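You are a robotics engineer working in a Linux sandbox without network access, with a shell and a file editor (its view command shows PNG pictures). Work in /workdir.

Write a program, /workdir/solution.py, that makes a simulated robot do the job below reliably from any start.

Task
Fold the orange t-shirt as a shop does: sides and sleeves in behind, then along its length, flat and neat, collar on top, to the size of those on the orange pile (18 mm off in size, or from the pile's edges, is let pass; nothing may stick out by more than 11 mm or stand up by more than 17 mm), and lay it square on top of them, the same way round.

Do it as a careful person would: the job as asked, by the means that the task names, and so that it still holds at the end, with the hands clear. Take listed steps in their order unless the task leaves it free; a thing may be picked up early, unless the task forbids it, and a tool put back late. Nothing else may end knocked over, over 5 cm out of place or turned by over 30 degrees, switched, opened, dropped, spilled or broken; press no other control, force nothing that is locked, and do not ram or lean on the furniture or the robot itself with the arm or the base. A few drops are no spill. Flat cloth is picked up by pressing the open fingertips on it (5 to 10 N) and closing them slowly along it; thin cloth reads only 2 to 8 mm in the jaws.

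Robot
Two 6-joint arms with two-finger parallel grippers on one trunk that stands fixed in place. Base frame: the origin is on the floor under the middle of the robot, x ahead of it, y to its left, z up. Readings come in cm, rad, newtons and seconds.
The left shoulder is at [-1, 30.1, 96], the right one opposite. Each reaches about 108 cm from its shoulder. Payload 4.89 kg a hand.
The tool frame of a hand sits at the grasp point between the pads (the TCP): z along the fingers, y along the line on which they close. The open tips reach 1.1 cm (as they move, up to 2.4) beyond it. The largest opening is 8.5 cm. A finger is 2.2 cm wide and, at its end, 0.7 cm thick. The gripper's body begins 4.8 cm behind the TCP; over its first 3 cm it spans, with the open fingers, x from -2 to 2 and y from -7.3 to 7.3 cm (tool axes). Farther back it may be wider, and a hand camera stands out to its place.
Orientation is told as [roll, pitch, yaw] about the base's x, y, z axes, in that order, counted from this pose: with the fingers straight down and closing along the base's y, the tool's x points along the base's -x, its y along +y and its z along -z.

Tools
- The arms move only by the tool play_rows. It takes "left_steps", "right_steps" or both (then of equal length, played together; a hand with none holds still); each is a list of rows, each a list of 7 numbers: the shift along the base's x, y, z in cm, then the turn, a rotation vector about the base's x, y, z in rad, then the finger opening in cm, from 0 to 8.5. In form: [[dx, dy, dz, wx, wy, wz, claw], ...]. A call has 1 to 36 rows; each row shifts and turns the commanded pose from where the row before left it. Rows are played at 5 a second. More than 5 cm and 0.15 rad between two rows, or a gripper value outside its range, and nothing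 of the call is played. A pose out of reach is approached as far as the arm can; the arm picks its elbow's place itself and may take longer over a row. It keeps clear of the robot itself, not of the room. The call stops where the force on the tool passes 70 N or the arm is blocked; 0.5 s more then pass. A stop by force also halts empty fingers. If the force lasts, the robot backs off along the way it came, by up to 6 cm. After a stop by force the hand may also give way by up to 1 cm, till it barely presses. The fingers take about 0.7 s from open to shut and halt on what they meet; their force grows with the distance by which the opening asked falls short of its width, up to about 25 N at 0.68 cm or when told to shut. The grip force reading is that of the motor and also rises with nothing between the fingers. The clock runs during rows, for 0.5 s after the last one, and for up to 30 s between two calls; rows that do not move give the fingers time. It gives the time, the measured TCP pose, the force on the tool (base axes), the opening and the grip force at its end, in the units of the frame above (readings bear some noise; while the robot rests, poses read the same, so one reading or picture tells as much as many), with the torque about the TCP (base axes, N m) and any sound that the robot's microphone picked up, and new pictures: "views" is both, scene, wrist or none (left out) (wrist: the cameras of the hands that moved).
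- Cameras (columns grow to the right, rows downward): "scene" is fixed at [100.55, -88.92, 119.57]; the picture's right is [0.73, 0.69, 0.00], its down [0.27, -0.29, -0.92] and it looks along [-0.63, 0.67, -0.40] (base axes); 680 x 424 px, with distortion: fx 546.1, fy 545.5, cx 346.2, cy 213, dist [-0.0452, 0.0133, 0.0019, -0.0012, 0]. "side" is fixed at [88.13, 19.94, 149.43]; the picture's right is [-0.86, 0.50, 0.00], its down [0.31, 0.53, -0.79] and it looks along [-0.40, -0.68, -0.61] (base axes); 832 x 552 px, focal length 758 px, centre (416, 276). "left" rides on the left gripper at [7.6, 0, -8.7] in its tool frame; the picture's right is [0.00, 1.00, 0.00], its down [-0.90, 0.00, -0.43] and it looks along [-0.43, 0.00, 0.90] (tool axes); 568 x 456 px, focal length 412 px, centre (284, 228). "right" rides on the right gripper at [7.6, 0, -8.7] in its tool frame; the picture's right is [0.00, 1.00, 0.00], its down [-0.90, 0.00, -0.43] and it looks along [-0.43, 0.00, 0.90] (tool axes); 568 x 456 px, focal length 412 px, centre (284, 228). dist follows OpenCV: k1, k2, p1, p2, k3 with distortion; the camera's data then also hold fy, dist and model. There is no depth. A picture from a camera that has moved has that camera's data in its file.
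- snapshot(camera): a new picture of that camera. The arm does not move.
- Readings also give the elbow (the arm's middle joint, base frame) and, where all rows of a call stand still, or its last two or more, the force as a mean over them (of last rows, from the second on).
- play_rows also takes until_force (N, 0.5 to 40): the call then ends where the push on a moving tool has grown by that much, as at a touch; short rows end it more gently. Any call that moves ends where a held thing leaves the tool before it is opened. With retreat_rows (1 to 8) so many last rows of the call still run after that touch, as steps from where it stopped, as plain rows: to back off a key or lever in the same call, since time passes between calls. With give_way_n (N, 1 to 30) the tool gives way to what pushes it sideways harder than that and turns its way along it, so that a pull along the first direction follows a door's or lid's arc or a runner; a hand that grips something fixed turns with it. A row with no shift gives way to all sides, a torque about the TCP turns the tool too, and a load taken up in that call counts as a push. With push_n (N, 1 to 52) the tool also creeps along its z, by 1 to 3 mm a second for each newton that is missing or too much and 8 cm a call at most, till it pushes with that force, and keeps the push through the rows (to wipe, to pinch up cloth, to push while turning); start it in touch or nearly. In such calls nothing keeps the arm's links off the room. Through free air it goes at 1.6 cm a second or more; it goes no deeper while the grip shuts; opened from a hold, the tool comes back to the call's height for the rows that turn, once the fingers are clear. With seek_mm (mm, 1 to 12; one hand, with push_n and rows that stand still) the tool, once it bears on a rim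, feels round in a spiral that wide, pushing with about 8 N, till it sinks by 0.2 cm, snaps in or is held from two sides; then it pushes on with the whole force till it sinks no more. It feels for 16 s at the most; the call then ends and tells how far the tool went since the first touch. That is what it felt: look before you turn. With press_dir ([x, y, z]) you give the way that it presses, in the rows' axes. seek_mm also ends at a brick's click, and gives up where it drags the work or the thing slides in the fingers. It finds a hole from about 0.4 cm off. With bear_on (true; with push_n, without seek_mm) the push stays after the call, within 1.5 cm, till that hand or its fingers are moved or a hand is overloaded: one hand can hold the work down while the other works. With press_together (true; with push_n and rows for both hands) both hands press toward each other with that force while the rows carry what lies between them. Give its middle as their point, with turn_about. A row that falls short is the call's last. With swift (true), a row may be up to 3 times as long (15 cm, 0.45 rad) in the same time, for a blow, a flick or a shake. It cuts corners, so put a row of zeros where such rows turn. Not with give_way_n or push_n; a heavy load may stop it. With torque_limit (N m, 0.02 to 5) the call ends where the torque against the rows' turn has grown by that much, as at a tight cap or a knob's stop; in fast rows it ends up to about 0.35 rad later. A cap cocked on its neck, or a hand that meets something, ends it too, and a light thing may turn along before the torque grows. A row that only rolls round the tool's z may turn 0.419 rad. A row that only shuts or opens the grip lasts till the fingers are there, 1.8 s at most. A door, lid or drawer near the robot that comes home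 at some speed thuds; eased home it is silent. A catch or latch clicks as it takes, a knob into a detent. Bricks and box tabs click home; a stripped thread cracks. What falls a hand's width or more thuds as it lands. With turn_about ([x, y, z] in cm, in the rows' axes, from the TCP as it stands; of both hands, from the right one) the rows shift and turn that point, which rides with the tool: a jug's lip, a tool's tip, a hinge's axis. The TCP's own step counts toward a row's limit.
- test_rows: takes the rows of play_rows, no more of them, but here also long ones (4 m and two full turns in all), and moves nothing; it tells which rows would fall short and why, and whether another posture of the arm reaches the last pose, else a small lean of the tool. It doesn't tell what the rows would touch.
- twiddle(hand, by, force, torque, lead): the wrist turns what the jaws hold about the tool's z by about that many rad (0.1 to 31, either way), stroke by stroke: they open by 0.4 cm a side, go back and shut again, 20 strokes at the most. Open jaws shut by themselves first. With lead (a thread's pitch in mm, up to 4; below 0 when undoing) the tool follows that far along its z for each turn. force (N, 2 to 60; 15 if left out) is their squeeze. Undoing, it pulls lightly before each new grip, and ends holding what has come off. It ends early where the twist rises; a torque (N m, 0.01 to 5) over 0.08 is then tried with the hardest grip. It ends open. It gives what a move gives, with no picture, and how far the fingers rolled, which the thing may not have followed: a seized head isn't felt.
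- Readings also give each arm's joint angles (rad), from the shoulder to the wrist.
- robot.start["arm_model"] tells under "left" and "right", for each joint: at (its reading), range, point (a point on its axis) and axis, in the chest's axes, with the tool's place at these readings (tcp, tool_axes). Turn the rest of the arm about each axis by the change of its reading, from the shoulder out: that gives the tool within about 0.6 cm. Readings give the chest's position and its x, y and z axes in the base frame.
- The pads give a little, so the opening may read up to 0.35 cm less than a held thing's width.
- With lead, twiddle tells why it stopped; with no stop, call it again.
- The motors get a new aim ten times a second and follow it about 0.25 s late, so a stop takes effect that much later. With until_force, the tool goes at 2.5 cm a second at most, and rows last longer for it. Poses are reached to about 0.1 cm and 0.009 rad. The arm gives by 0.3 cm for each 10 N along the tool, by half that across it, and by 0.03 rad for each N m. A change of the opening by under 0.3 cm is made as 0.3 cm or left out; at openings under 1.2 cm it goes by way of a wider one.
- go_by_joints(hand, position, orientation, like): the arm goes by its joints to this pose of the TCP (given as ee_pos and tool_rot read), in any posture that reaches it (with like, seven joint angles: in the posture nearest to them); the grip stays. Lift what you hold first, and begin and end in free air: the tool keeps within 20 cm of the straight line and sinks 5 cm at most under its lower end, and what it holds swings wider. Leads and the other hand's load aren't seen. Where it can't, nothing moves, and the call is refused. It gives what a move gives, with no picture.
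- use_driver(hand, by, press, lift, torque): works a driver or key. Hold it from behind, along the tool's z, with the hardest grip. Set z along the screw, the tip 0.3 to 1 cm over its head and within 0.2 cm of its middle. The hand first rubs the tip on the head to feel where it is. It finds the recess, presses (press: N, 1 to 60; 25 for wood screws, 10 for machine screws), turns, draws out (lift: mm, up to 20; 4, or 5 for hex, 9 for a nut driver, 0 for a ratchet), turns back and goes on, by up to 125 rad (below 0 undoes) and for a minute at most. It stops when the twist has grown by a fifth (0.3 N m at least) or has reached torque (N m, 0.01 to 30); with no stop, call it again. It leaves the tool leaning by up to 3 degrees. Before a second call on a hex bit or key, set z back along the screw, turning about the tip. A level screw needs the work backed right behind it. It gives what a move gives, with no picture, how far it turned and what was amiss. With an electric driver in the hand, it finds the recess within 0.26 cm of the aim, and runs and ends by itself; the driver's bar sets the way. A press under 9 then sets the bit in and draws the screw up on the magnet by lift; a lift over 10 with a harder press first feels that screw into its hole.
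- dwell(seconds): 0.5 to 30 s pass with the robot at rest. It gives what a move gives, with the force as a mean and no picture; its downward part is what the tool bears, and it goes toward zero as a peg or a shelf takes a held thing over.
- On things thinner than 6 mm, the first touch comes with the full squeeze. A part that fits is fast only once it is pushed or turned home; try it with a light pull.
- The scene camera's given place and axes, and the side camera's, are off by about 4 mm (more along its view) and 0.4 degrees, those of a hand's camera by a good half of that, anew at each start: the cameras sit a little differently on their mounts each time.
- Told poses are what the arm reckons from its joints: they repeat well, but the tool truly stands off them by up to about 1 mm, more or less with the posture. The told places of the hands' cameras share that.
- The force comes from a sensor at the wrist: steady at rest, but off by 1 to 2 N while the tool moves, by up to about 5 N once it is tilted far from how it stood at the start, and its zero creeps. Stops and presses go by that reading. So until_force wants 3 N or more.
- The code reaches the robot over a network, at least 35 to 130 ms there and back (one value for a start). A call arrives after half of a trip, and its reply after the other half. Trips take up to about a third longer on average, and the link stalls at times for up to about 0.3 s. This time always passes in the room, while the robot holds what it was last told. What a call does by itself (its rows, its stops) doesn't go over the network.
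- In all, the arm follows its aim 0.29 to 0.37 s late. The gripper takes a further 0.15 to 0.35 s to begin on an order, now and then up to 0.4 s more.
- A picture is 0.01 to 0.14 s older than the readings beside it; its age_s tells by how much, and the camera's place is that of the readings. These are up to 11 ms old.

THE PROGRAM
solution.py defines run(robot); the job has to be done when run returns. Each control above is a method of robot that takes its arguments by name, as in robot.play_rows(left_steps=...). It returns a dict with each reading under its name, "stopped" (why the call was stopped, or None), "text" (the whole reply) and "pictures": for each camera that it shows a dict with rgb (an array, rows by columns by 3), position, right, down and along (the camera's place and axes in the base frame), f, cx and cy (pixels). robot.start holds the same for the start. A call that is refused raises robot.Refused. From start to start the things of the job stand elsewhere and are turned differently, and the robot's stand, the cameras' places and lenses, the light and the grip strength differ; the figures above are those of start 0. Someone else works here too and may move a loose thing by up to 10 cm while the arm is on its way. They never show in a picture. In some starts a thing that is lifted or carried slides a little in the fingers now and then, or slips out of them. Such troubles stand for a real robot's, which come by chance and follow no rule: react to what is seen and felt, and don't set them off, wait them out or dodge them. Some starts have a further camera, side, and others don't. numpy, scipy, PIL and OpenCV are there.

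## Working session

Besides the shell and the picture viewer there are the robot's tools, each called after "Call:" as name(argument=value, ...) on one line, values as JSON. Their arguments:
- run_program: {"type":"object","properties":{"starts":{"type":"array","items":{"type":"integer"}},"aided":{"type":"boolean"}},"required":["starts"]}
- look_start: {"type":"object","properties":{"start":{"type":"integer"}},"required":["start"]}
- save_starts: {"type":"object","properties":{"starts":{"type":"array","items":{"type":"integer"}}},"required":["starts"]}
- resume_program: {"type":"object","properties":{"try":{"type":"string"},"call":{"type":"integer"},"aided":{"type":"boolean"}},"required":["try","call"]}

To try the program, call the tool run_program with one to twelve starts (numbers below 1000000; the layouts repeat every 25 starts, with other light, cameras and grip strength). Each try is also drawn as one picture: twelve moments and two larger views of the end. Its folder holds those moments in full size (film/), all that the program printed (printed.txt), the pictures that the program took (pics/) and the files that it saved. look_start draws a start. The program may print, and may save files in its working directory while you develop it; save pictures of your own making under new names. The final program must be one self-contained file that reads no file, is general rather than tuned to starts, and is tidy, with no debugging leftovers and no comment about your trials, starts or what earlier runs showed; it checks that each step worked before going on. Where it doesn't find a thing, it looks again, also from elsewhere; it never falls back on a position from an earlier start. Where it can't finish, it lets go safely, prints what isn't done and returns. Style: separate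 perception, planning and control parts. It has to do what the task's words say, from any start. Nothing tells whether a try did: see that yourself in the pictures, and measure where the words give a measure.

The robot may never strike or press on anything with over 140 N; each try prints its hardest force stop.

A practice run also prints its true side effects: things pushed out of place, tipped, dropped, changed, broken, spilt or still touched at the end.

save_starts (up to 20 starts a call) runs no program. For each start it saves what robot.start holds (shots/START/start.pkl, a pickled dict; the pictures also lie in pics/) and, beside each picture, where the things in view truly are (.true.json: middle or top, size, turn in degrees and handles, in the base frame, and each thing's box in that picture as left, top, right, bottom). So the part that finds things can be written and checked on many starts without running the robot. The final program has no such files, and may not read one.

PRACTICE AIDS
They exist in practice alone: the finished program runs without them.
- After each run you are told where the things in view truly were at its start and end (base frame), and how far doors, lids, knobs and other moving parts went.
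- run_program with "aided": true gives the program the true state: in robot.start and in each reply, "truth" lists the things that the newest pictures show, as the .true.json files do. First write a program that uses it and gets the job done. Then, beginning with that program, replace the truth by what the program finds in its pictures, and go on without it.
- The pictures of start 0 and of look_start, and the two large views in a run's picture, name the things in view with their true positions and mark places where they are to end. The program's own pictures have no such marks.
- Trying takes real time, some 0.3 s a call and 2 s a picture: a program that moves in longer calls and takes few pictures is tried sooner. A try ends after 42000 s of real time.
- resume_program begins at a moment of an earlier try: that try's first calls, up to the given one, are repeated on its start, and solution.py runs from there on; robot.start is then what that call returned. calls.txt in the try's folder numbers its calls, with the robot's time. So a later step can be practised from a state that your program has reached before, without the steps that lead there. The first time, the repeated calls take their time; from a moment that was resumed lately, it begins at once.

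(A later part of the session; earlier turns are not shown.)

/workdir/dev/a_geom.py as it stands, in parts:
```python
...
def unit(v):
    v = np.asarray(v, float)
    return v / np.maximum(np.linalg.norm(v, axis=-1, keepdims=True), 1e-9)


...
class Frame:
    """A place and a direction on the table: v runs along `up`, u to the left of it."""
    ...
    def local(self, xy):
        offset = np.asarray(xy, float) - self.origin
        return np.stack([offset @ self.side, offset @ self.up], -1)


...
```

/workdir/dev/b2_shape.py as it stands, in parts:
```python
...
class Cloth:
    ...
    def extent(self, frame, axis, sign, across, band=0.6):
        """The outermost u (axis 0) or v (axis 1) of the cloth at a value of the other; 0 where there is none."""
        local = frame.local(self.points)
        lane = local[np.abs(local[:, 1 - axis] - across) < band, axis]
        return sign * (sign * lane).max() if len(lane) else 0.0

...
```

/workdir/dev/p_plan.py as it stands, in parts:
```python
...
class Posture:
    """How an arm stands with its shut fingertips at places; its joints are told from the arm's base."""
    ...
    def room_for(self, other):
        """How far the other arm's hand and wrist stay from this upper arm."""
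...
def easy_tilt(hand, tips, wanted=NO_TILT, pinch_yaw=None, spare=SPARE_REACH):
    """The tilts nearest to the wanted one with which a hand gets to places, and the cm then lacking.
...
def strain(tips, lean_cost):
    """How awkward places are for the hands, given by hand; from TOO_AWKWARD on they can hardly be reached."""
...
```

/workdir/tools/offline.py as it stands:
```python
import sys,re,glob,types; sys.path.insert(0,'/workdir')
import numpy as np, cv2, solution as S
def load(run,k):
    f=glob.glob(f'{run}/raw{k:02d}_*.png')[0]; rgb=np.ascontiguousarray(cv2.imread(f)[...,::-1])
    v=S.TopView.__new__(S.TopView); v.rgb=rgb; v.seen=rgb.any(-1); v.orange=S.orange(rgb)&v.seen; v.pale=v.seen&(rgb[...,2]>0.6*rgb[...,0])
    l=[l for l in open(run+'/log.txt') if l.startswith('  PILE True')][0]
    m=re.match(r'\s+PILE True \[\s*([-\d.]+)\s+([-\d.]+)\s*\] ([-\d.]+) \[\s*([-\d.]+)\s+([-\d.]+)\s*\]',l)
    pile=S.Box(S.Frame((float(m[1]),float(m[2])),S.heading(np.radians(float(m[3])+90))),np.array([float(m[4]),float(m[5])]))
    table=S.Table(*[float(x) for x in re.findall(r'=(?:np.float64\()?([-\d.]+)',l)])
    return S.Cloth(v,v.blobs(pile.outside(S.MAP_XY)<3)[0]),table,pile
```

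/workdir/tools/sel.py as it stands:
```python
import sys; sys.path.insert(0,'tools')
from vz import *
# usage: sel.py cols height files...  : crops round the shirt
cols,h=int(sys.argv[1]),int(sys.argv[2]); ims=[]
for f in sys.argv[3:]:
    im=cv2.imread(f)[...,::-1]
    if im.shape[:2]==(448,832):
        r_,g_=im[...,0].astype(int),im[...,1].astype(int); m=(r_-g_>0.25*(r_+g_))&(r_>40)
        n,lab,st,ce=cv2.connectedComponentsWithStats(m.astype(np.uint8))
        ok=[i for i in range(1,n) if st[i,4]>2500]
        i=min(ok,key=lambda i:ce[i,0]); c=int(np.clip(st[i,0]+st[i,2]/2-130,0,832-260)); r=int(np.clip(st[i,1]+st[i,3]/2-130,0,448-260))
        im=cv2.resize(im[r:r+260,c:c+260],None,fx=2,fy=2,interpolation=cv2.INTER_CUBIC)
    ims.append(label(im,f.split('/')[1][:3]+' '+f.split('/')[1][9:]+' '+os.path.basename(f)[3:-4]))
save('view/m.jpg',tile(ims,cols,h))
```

```bash
cd /workdir && python3 - <<'EOF'
import numpy as np, solution as S
for z in (74,88,98):
    tips={'left':np.array([78.7,62.8,z]),'right':np.array([52.4,47.3,z])}
    P=[S.Posture(h,p,S.easy_tilt(h,p)[0]) for h,p in tips.items()]
    print(z,S.strain(tips,0),P[0].room_for(P[1]),P[1].room_for(P[0]))
from scipy.spatial.transform import Rotation as R
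import re,glob
for f in sorted(glob.glob('runs/0[34]*/log.txt')):
    if int(f[5:8])<36: continue
    last=-9; mv=''
    for i,l in enumerate(open(f)):
        if l.startswith('MOVE'): mv=l[5:11]
        if 'other arm' in l and i-last>5:
            m=re.findall(r'([LR])\[([^\]]*)\] \[([^\]]*)\] F\[[^\]]*\] o(\S+)',l); last=i
            if len(m)<2: print(f,mv,'single',l[:150]); continue
            P=[]
            for h,(_,p,r,o) in zip(S.HANDS,m):
                d=R.from_euler('xyz',np.array(r.split(','),float)).apply(-S.UP); tilt=S.unit(d[:2])*np.arccos(-d[2])
                P.append(S.Posture(h,np.array(p.split(','),float)+2.4*d,tilt))
            print(f[5:17],mv,m[0][1],m[1][1],m[0][3],round(P[0].room_for(P[1]),1),round(P[1].room_for(P[0]),1),re.findall(r'n=\d+|rows? [\d, to-]+ \(',l)[:2])
EOF
grep -A12 -m1 "LOOK 5 " runs/041_start237/log.txt | cut -c1-250
```

```text
74 0.0 22.54038596363149 77.44994735984741
88 1.30954529548697 18.172613676128258 79.55848810674722
98 38.47847860254694 15.130380349363264 81.35649715698351
036_start162 side { 79.6,62.8,92.7 49.0,44.4,90.8 8.48 15.7 81.1 ['n=22', 'row 2 (']
037_start178 string 44.0,37.8,118.5 45.0,42.0,88.0 8.52 31.7 50.0 ['n=17', 'row 1 (']
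037_start178 string 44.5,36.6,119.0 45.1,41.2,90.3 8.52 33.5 47.8 ['n=15', 'row 1 (']
037_start178 string 44.6,35.9,119.4 45.1,40.5,90.7 8.52 34.0 46.9 ['n=20', 'row 1 (']
037_start178 string 44.6,35.9,119.4 45.0,40.5,90.7 8.52 34.0 46.7 ['n=17', 'row 2 (']
037_start178 string 44.5,35.9,119.4 45.0,40.5,90.8 8.52 34.0 46.7 ['n=21', 'row 2 (']
037_start178 string 44.6,36.0,119.4 45.1,40.5,90.8 8.52 34.2 46.6 ['n=17', 'row 2 (']
037_start178 string 44.6,36.0,119.4 45.1,40.5,90.8 8.52 34.2 46.5 ['n=21', 'row 2 (']
037_start178 string 44.6,36.0,119.4 45.1,40.5,90.9 8.52 34.3 46.4 ['n=17', 'row 2 (']
037_start178 string 44.6,36.0,119.4 45.1,40.5,90.9 8.52 34.3 46.4 ['n=21', 'row 2 (']
037_start178 string 44.6,36.1,119.4 45.1,40.5,90.9 8.52 34.4 46.1 ['n=17', 'row 2 (']
037_start178 string 44.6,36.1,119.4 45.1,40.5,90.9 8.52 34.5 46.0 ['n=21', 'row 2 (']
037_start178 string 44.6,36.1,119.4 45.1,40.5,91.0 8.52 34.5 46.0 ['n=17', 'row 2 (']
037_start178 string 44.6,36.1,119.4 45.1,40.5,91.0 8.52 34.5 45.9 ['n=21', 'row 2 (']
037_start178 string 44.6,36.2,119.4 45.1,40.5,91.0 8.52 34.6 45.8 ['n=17', 'row 2 (']
037_start178 string 44.6,36.0,119.4 45.1,40.6,91.2 8.52 35.2 44.5 ['n=21', 'row 2 (']
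037_start178 string 44.6,36.0,119.4 45.1,40.6,91.2 8.52 35.2 44.5 ['n=17', 'row 1 (']
037_start178 string 44.6,36.0,119.4 45.1,40.6,91.2 8.52 35.2 44.5 ['n=21', 'row 1 (']
037_start178 string 44.6,36.0,119.4 45.1,40.6,91.2 8.52 35.2 44.5 ['n=17', 'row 1 (']
037_start178 string 44.6,36.0,119.4 45.1,40.6,91.2 8.52 35.2 44.5 ['n=21', 'row 1 (']
037_start178 string 44.6,36.0,119.4 45.1,40.6,91.2 8.52 35.2 44.5 ['n=17', 'row 1 (']
037_start178 string 44.6,36.0,119.4 45.1,40.6,91.3 8.52 35.2 44.5 ['n=21', 'row 1 (']
037_start178 string 44.6,36.0,119.4 45.1,40.6,91.2 8.52 35.2 44.5 ['n=17', 'row 1 (']
037_start178 string 44.6,36.0,119.4 45.1,40.6,91.3 8.52 35.2 44.5 ['n=21', 'row 1 (']
037_start178 string 44.6,36.0,119.4 45.1,40.6,91.2 8.52 35.2 44.5 ['n=17', 'row 1 (']
037_start178 string 44.6,36.0,119.4 45.1,40.6,91.2 8.52 35.2 44.5 ['n=21', 'row 1 (']
037_start178 string 44.6,36.0,119.4 45.1,40.6,91.2 8.52 35.2 44.5 ['n=17', 'row 1 (']
037_start178 string 44.6,36.0,119.4 45.1,40.6,91.3 8.52 35.2 44.5 ['n=21', 'row 1 (']
037_start178 string 44.6,36.0,119.4 45.1,40.6,91.2 8.52 35.2 44.5 ['n=17', 'row 1 (']
037_start178 string 44.6,36.0,119.4 45.1,40.6,91.3 8.52 35.2 44.5 ['n=21', 'row 1 (']
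037_start178 string 44.6,36.0,119.4 45.1,40.6,91.3 8.52 35.1 44.6 ['n=22', 'row 1 (']
037_start181 hem {' 93.7,41.3,93.0 69.0,34.2,92.2 4.64 13.7 74.3 ['n=20', 'row 16 (']
040_start212 side { 80.4,69.0,92.8 48.6,49.6,90.7 8.53 13.4 85.7 ['n=15', 'row 2 (']
040_start212 hem {' 77.2,60.5,99.4 52.6,36.7,99.4 4.65 15.6 83.6 ['n=16', 'row 10 (']
040_start212 hem {' 77.4,60.6,99.4 52.7,36.7,99.3 4.65 15.4 83.9 ['n=16', 'row 10 (']
runs/040_start213/log.txt length single #174 [4298s] t=372.9 n=8   L[58.6,41.8,76.9] [-0.02,-0.15,-2.53] F[-0.4,-0.4,0.0] o5.04 g0.0 left hand out of reach, approached as far as the arm can:
runs/040_start215/log.txt length single #144 [3709s] t=327.6 n=8   R[44.3,28.5,79.8] [0.0,0.0,0.62] F[-0.4,0.0,-0.3] o5.0 g0.0 right hand out of reach, approached as far as the arm can: row 
runs/041_start232/log.txt length single #298 [6455s] t=657.0 n=9   L[55.8,52.1,76.9] [-0.08,0.06,0.62] F[0.7,-0.4,0.1] o4.99 g0.0 left hand out of reach, approached as far as the arm can: ro
041_start232 length 51.8,54.6,76.8 38.3,44.3,76.8 1.47 12.9 63.0 ['n=4', 'row 2 (']
041_start237 side { 80.0,69.3,92.8 48.5,50.1,90.8 8.52 13.6 85.9 ['n=15', 'row 2 (']
041_start237 hem {' 74.2,61.1,99.6 51.7,36.5,99.5 3.25 16.1 82.0 ['n=16', 'row 10 (']
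041_start237 hem {' 76.1,60.6,101.3 52.2,36.8,101.2 3.32 15.5 84.2 ['n=17', 'row 10 (']
041_start237 hem {' 76.0,60.6,101.2 52.2,37.0,101.1 3.25 15.6 83.9 ['n=17', 'row 10 (']
041_start237 hem {' 74.1,58.9,101.8 51.1,38.4,100.3 3.28 15.5 81.7 ['n=17', 'row 10 (']
041_start237 hem {' 75.4,59.5,102.9 53.1,34.3,100.9 3.32 16.0 82.1 ['n=16', 'row 9 (']
041_start237 hem {' 76.1,60.9,99.6 52.4,36.4,99.7 3.37 16.0 82.7 ['n=16', 'row 10 (']
041_start262 hem {' 76.5,59.1,100.3 53.5,35.7,100.0 4.64 16.3 81.9 ['n=16', 'row 10 (']
041_start262 hem {' 76.0,58.2,102.2 53.0,35.4,100.4 4.64 16.0 81.2 ['n=16', 'row 9 (']
041_start262 hem {' 77.1,60.1,99.3 53.0,38.7,97.8 4.64 16.1 81.4 ['n=16', 'row 10 (']
041_start262 hem {' 77.0,60.4,98.8 52.8,38.2,97.8 3.24 16.0 81.1 ['n=16', 'row 10 (']
041_start262 hem {' 77.1,61.0,97.7 52.4,39.0,97.2 3.28 15.7 81.2 ['n=16', 'row 11 (']
041_start262 hem {' 76.3,60.5,100.0 53.0,37.3,99.2 4.64 17.0 81.4 ['n=16', 'row 12 (']
041_start262 hem {' 76.7,62.0,97.4 52.4,40.6,96.6 4.64 15.6 81.7 ['n=16', 'row 11 (']
041_start262 hem {' 76.6,61.1,98.0 52.3,40.2,96.4 4.64 15.9 80.5 ['n=19', 'row 13 (']
  LOOK 5 cuffs area 1290 flat 0.755 creased 0.937 face_up None 
MOVE hem {'left': ([60.1, 57.1], [100.3, 38.5, 75.3]), 'right': ([55.8, 27.9], [85.7, 13.4, 75.3])} way [ 0.87 -0.5 ] slack 2.5
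#93 [1688s] t=201.9 n=17   L[58.4,57.3,80.1] [-0.0,0.0,-1.75] F[0.8,0.1,0.4] o3.37 g0.0 R[54.1,28.3,80.0] [0.0,-0.0,1.4] F[0.1,0.3,-0.7] o3.32 g0.0
#94 [1711s] t=204.0 n=7 {'until_force': 6.0}  L[58.4,57.3,76.7] [0.0,0.0,-1.75] F[0.3,0.2,3.5] o3.37 g0.3 R[54.2,28.3,76.7] [-0.0,-0.01,1.4] F[0.2,-0.5,4.2] o3.32 g0.3
#95 [1735s] t=205.2 n=3 {'push_n': 6.0}  L[58.4,57.3,76.7] [0.0,0.0,-1.75] F[0.2,0.0,7.1] o3.37 g1.1 R[54.2,28.3,76.7] [-0.0,-0.01,1.4] F[0.2,-0.7,4.9] o3.37 g0.5
#96 [1760s] t=206.7 n=4   L[59.9,57.1,76.8] [0.0,0.0,-1.75] F[-0.6,-0.1,3.0] o0.24 g27.8 R[55.6,28.1,76.8] [-0.0,-0.0,1.4] F[-0.6,0.8,3.0] o0.0 g22.7
PUTDOWN a pinch caught nothing
#97 [1804s] t=209.4 n=4   R[55.6,28.0,76.6] [-0.0,0.0,1.4] F[0.8,-0.1,-0.5] o5.03 g0.1
#98 [1830s] t=211.4 n=7   R[55.6,28.0,85.6] [0.0,-0.0,1.4] F[1.5,0.9,-1.2] o5.03 g0.1
#99 [1868s] t=214.3 n=4   L[59.9,57.1,76.7] [0.0,0.0,-1.75] F[0.3,-0.1,0.1] o5.0 g0.1
#100 [1884s] t=216.4 n=7   L[59.9,57.0,85.6] [-0.0,0.0,-1.75] F[0.5,-0.2,-0.7] o5.0 g0.0
#101 [1886s] t=220.3 n=16   L[65.4,55.3,123.2] [0.0,0.32,0.0] F[1.3,0.5,-1.0] o8.52 g0.1 R[53.9,8.0,121.0] [-0.0,0.14,0.0] F[1.4,0.0,-0.8] o8.52 g0.1
#102 snap left
```

```bash
cd /workdir && cat > tools/empt.py <<'EOF'
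import re,glob,sys,collections
C=collections.defaultdict(lambda:[0,0]); E=[]
for d in sorted(glob.glob('runs/0*')):
    if int(d[5:8])<int(sys.argv[1]): continue
    try: L=open(d+'/log.txt').read().split('\n')
    except: continue
    mv=''
    for i,l in enumerate(L[:-3]):
        if l.startswith('MOVE'): mv=l[5:l.index('{')].strip()
        if 'LOOK' in l: k=l.split()[1]
        if 'push_n' in l and 'push_n' not in L[i+1]:
            P=r'([LR])\[([^\]]*)\] \[([^\]]*)\] F\[([^\]]*)\] o(\S+) g(\S+)'
            for a,b in zip(re.findall(P,l),re.findall(P,L[i+1])):
                key=(mv,round(float(a[4]))); C[key][0]+=1
                if float(b[4])<.08: C[key][1]+=1; E.append((key,d[5:],k,a[1],a[2],a[3].split(',')[2],b[3].split(',')[2]))
print(dict(C))
for e in sorted(E): print(*e)
EOF
python3 tools/empt.py 36; R=runs/041_start; python3 tools/sel.py 4 390 ${R}242/top13* ${R}242/top14* ${R}242/top31* ${R}242/top32* ${R}237/top06* ${R}237/top07* ${R}239/top19* ${R}234/top13*
```

```text
{('string', 5): [108, 0], ('ends', 5): [166, 0], ('cuffs', 5): [110, 0], ('hem', 3): [200, 10], ('crease', 4): [122, 3], ('side fold', 4): [42, 0], ('side fold', 3): [42, 0], ('length fold', 4): [86, 6], ('stack', 6): [66, 0], ('hem', 5): [118, 0], ('side', 5): [61, 0], ('side', 3): [25, 2], ('unstack', 5): [8, 0], ('drawing', 4): [12, 2]}
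('crease', 4) 036_start156 7 88.9,8.8,77.1 -0.35,-0.05,1.97 5.3 0.0
('crease', 4) 036_start156 8 89.0,8.2,77.1 -0.35,-0.06,1.96 4.9 -0.6
('crease', 4) 036_start162 11 84.2,7.6,76.9 -0.15,0.03,2.34 4.8 0.1
('drawing', 4) 040_start212 16 55.3,13.5,76.8 -0.01,-0.16,-0.78 5.6 3.8
('drawing', 4) 040_start212 17 55.4,13.9,76.8 -0.0,-0.17,-0.79 5.7 3.2
('hem', 3) 036_start150 19 102.7,1.8,77.1 -1.01,0.39,2.22 3.8 -0.4
('hem', 3) 036_start150 20 102.5,1.1,77.0 -0.95,0.36,2.24 4.6 6.8
('hem', 3) 036_start150 4 103.3,-0.6,77.3 -0.9,0.53,2.35 3.6 0.6
('hem', 3) 036_start150 5 102.6,-0.3,77.3 -0.77,0.51,2.44 3.6 0.5
('hem', 3) 040_start206 17 101.1,14.6,76.9 -0.14,-0.6,0.67 5.1 0.4
('hem', 3) 040_start206 18 100.6,14.3,76.9 -0.11,-0.51,0.54 4.6 0.8
('hem', 3) 040_start206 18 88.4,-10.3,76.4 0.0,0.0,1.12 3.1 1.9
('hem', 3) 041_start237 5 54.2,28.3,76.7 -0.0,-0.01,1.4 4.9 3.0
('hem', 3) 041_start237 6 55.0,28.4,76.7 -0.0,-0.0,1.4 5.0 4.9
('hem', 3) 041_start239 19 69.6,31.1,76.5 -0.0,-0.0,-1.59 4.9 2.5
('length fold', 4) 036_start150 12 62.5,-36.5,77.0 -0.08,-0.32,-0.43 5.3 2.2
('length fold', 4) 037_start181 15 62.7,33.1,76.6 0.01,-0.23,0.42 6.0 4.6
('length fold', 4) 040_start212 9 42.9,2.1,75.4 -0.03,-0.16,-0.82 0.8 -0.9
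('length fold', 4) 040_start213 11 42.9,35.0,76.7 -0.02,-0.18,0.61 4.1 2.8
('length fold', 4) 040_start215 9 56.2,39.6,76.7 0.01,-0.19,-2.52 4.6 1.1
('length fold', 4) 041_start232 18 40.3,45.2,76.6 -0.06,-0.18,0.62 7.6 5.5
('side', 3) 036_start150 15 59.3,1.9,76.5 0.0,-0.0,0.52 6.2 3.9
('side', 3) 041_start234 13 63.2,50.6,76.5 0.0,0.0,-2.39 7.1 4.6
```

View /workdir/view/m.jpg

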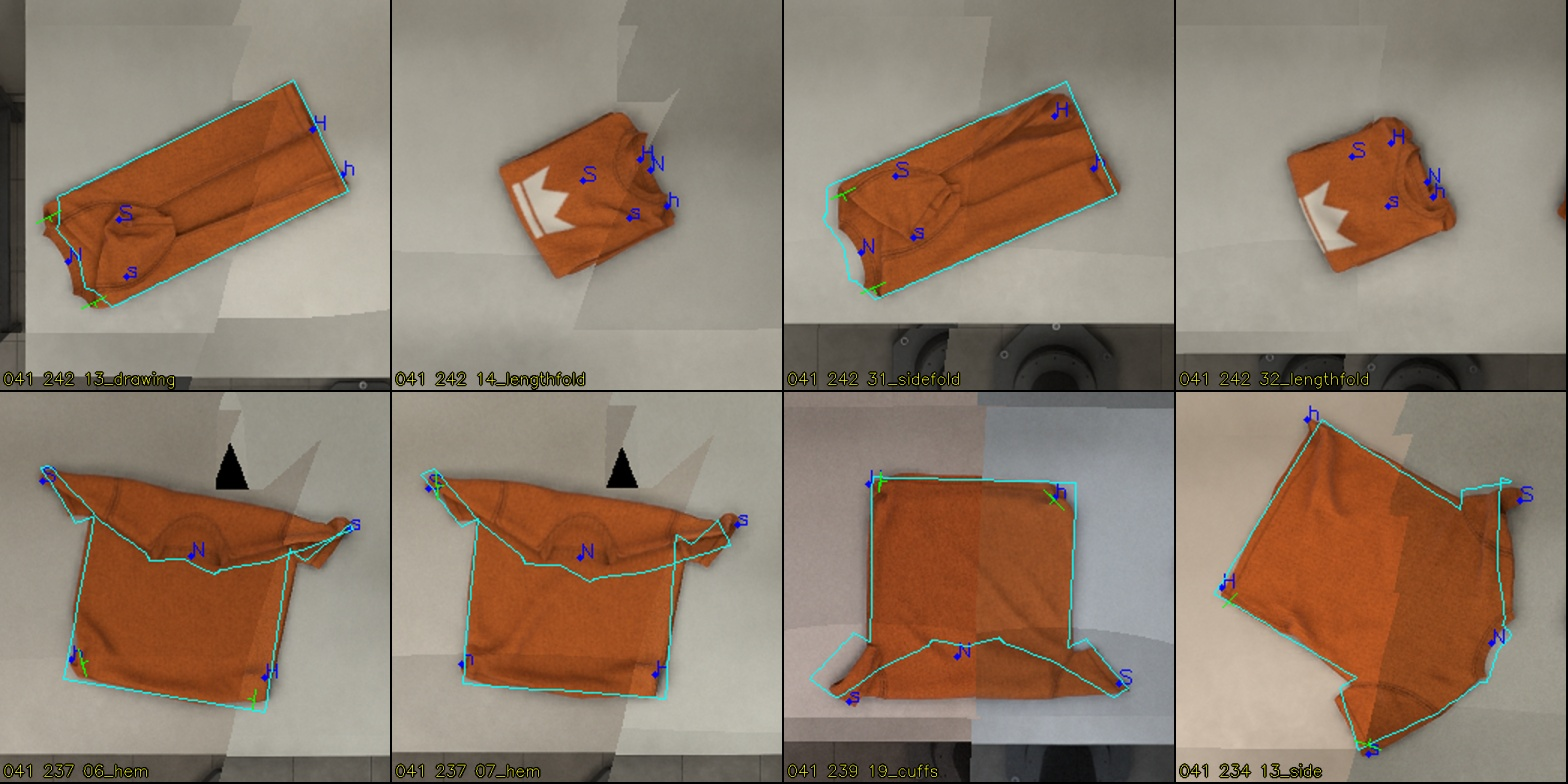

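```bash
cd /workdir && cat > tools/tuck.py <<'EOF'
import re,glob,sys,ast,numpy as np
sys.path.insert(0,'/workdir'); sys.path.insert(0,'tools'); import solution as S
from offline import load
out=[]
for d in sorted(glob.glob('runs/0*')):
    if int(d[5:8])<int(sys.argv[1]): continue
    try: L=open(d+'/log.txt').read().split('\n')
    except: continue
    mv=None
    for i,l in enumerate(L):
        if l.startswith('PUTDOWN'): mv=None
        if l.startswith('MOVE'):
            mv=l[5:l.index('{')].strip(); m=ast.literal_eval(l[l.index('{'):l.index('}')+1]); way=np.array([float(x) for x in re.findall(r'-?\d+\.?\d*',l[l.index('way'):])][:2])
        if l.startswith('  truth') and mv==sys.argv[2]:
            t=ast.literal_eval(l[l.index('{'):]); k=int(l.split()[1]); c,_,_=load(d,k)
            f=S.Frame(np.mean([v[1][:2] for v in m.values()],0),-way); H=f.local(np.array(t['own_corners'])[:2,:2])
            e=[c.extent(f,1,1,h[0]*.9,1.) for h in H]
            out.append((round(way[0]),f'{H[0,1]:.0f}/{H[1,1]:.0f}>{e[0]-H[0,1]:.1f}/{e[1]-H[1,1]:.1f}')); mv=None
for s in (-1,1): print(s,*[o[1] for o in out if o[0]==s])
EOF
python3 tools/tuck.py 37 cuffs; for r in runs/040_start* runs/041_start*; do grep -h "DEMAND.*size" $r/log.txt | head -3| awk '{printf "%s%s ", $7,$13}'; done; grep -h -A4 "BOX" runs/041_start242/log.txt | grep -v side
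```

```text
-1 26/27>4.4/3.9 35/35>-0.3/0.7 34/34>-0.2/-0.2 34/30>0.0/0.0 22/5>8.2/16.5 36/32>-0.2/2.3 36/35>-0.2/0.3 37/34>-0.3/1.0 35/35>0.2/0.3 6/0>23.9/7.6 28/33>4.6/1.1 31/30>0.9/1.5 36/35>-0.2/0.0 35/34>-0.2/-0.2 36/33>-0.3/1.2 33/31>0.8/2.2 30/36>2.9/-0.5 28/34>4.2/1.3 32/31>0.2/0.9 34/29>0.1/3.8 34/32>0.8/3.3 35/34>0.3/1.0 34/34>0.3/0.1 11/-0>5.6/8.4
1 33/34>0.2/0.6 31/30>1.1/0.4 31/29>2.9/6.0 -1/14>12.7/1.6 -1/13>12.4/9.2 32/30>-0.0/0.3 27/29>3.7/3.6 33/30>0.5/1.3 32/32>1.4/1.6 30/34>0.3/-0.0 34/29>-0.3/0.9 -2/18>9.1/-0.1 34/30>1.2/2.5 30/28>1.7/4.2 30/28>-0.2/3.8 35/31>0.3/2.4 29/31>3.5/2.5 34/33>0.6/0.2 32/32>-0.5/0.1 28/31>4.4/1.8 33/27>-0.0/3.0 28/31>2.3/1.4 37/36>-0.4/0.3 31/26>0.3/1.5 33/31>0.4/0.5
0.99,0.99, 0.97,1.0, 0.15,0.06, 0.63,0.65, 0.39,0.52, 0.24,0.72, 0.38,0.64, 0.92,-0.29, 0.26,0.17, 0.35,-0.11, 0.38,0.03, 0.43,0.67, 0.56,0.72, 0.72,0.0, 0.63,-0.0, 0.77,-0.68, 0.39,0.59, 0.09,0.04, 0.14,0.21, 0.65,0.94, 0.44,0.18, 0.84,1.1, 0.65,1.11, 0.48,0.32, 0.06,0.44, 0.45,0.09, 0.4,0.64,   BOX [71.8 20.5] -62.6 [21.4 25.2]
    end 1 [10.5, 10.8, 10.4, 10.9, 11.7, 11.6, 11.2]
    end -1 [-11.8, -12.1, -12.3, -12.6, -12.6, -12.3, -12.0]
--
  BOX [63.4  3.1] -68.2 [21.1 23.1]
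    end 1 [11.6, 11.3, 10.5, 9.7, 10.2, 9.9, 9.2]
    end -1 [-10.8, -10.5, -7.0, -7.3, -11.4, -11.4, -11.1]
```

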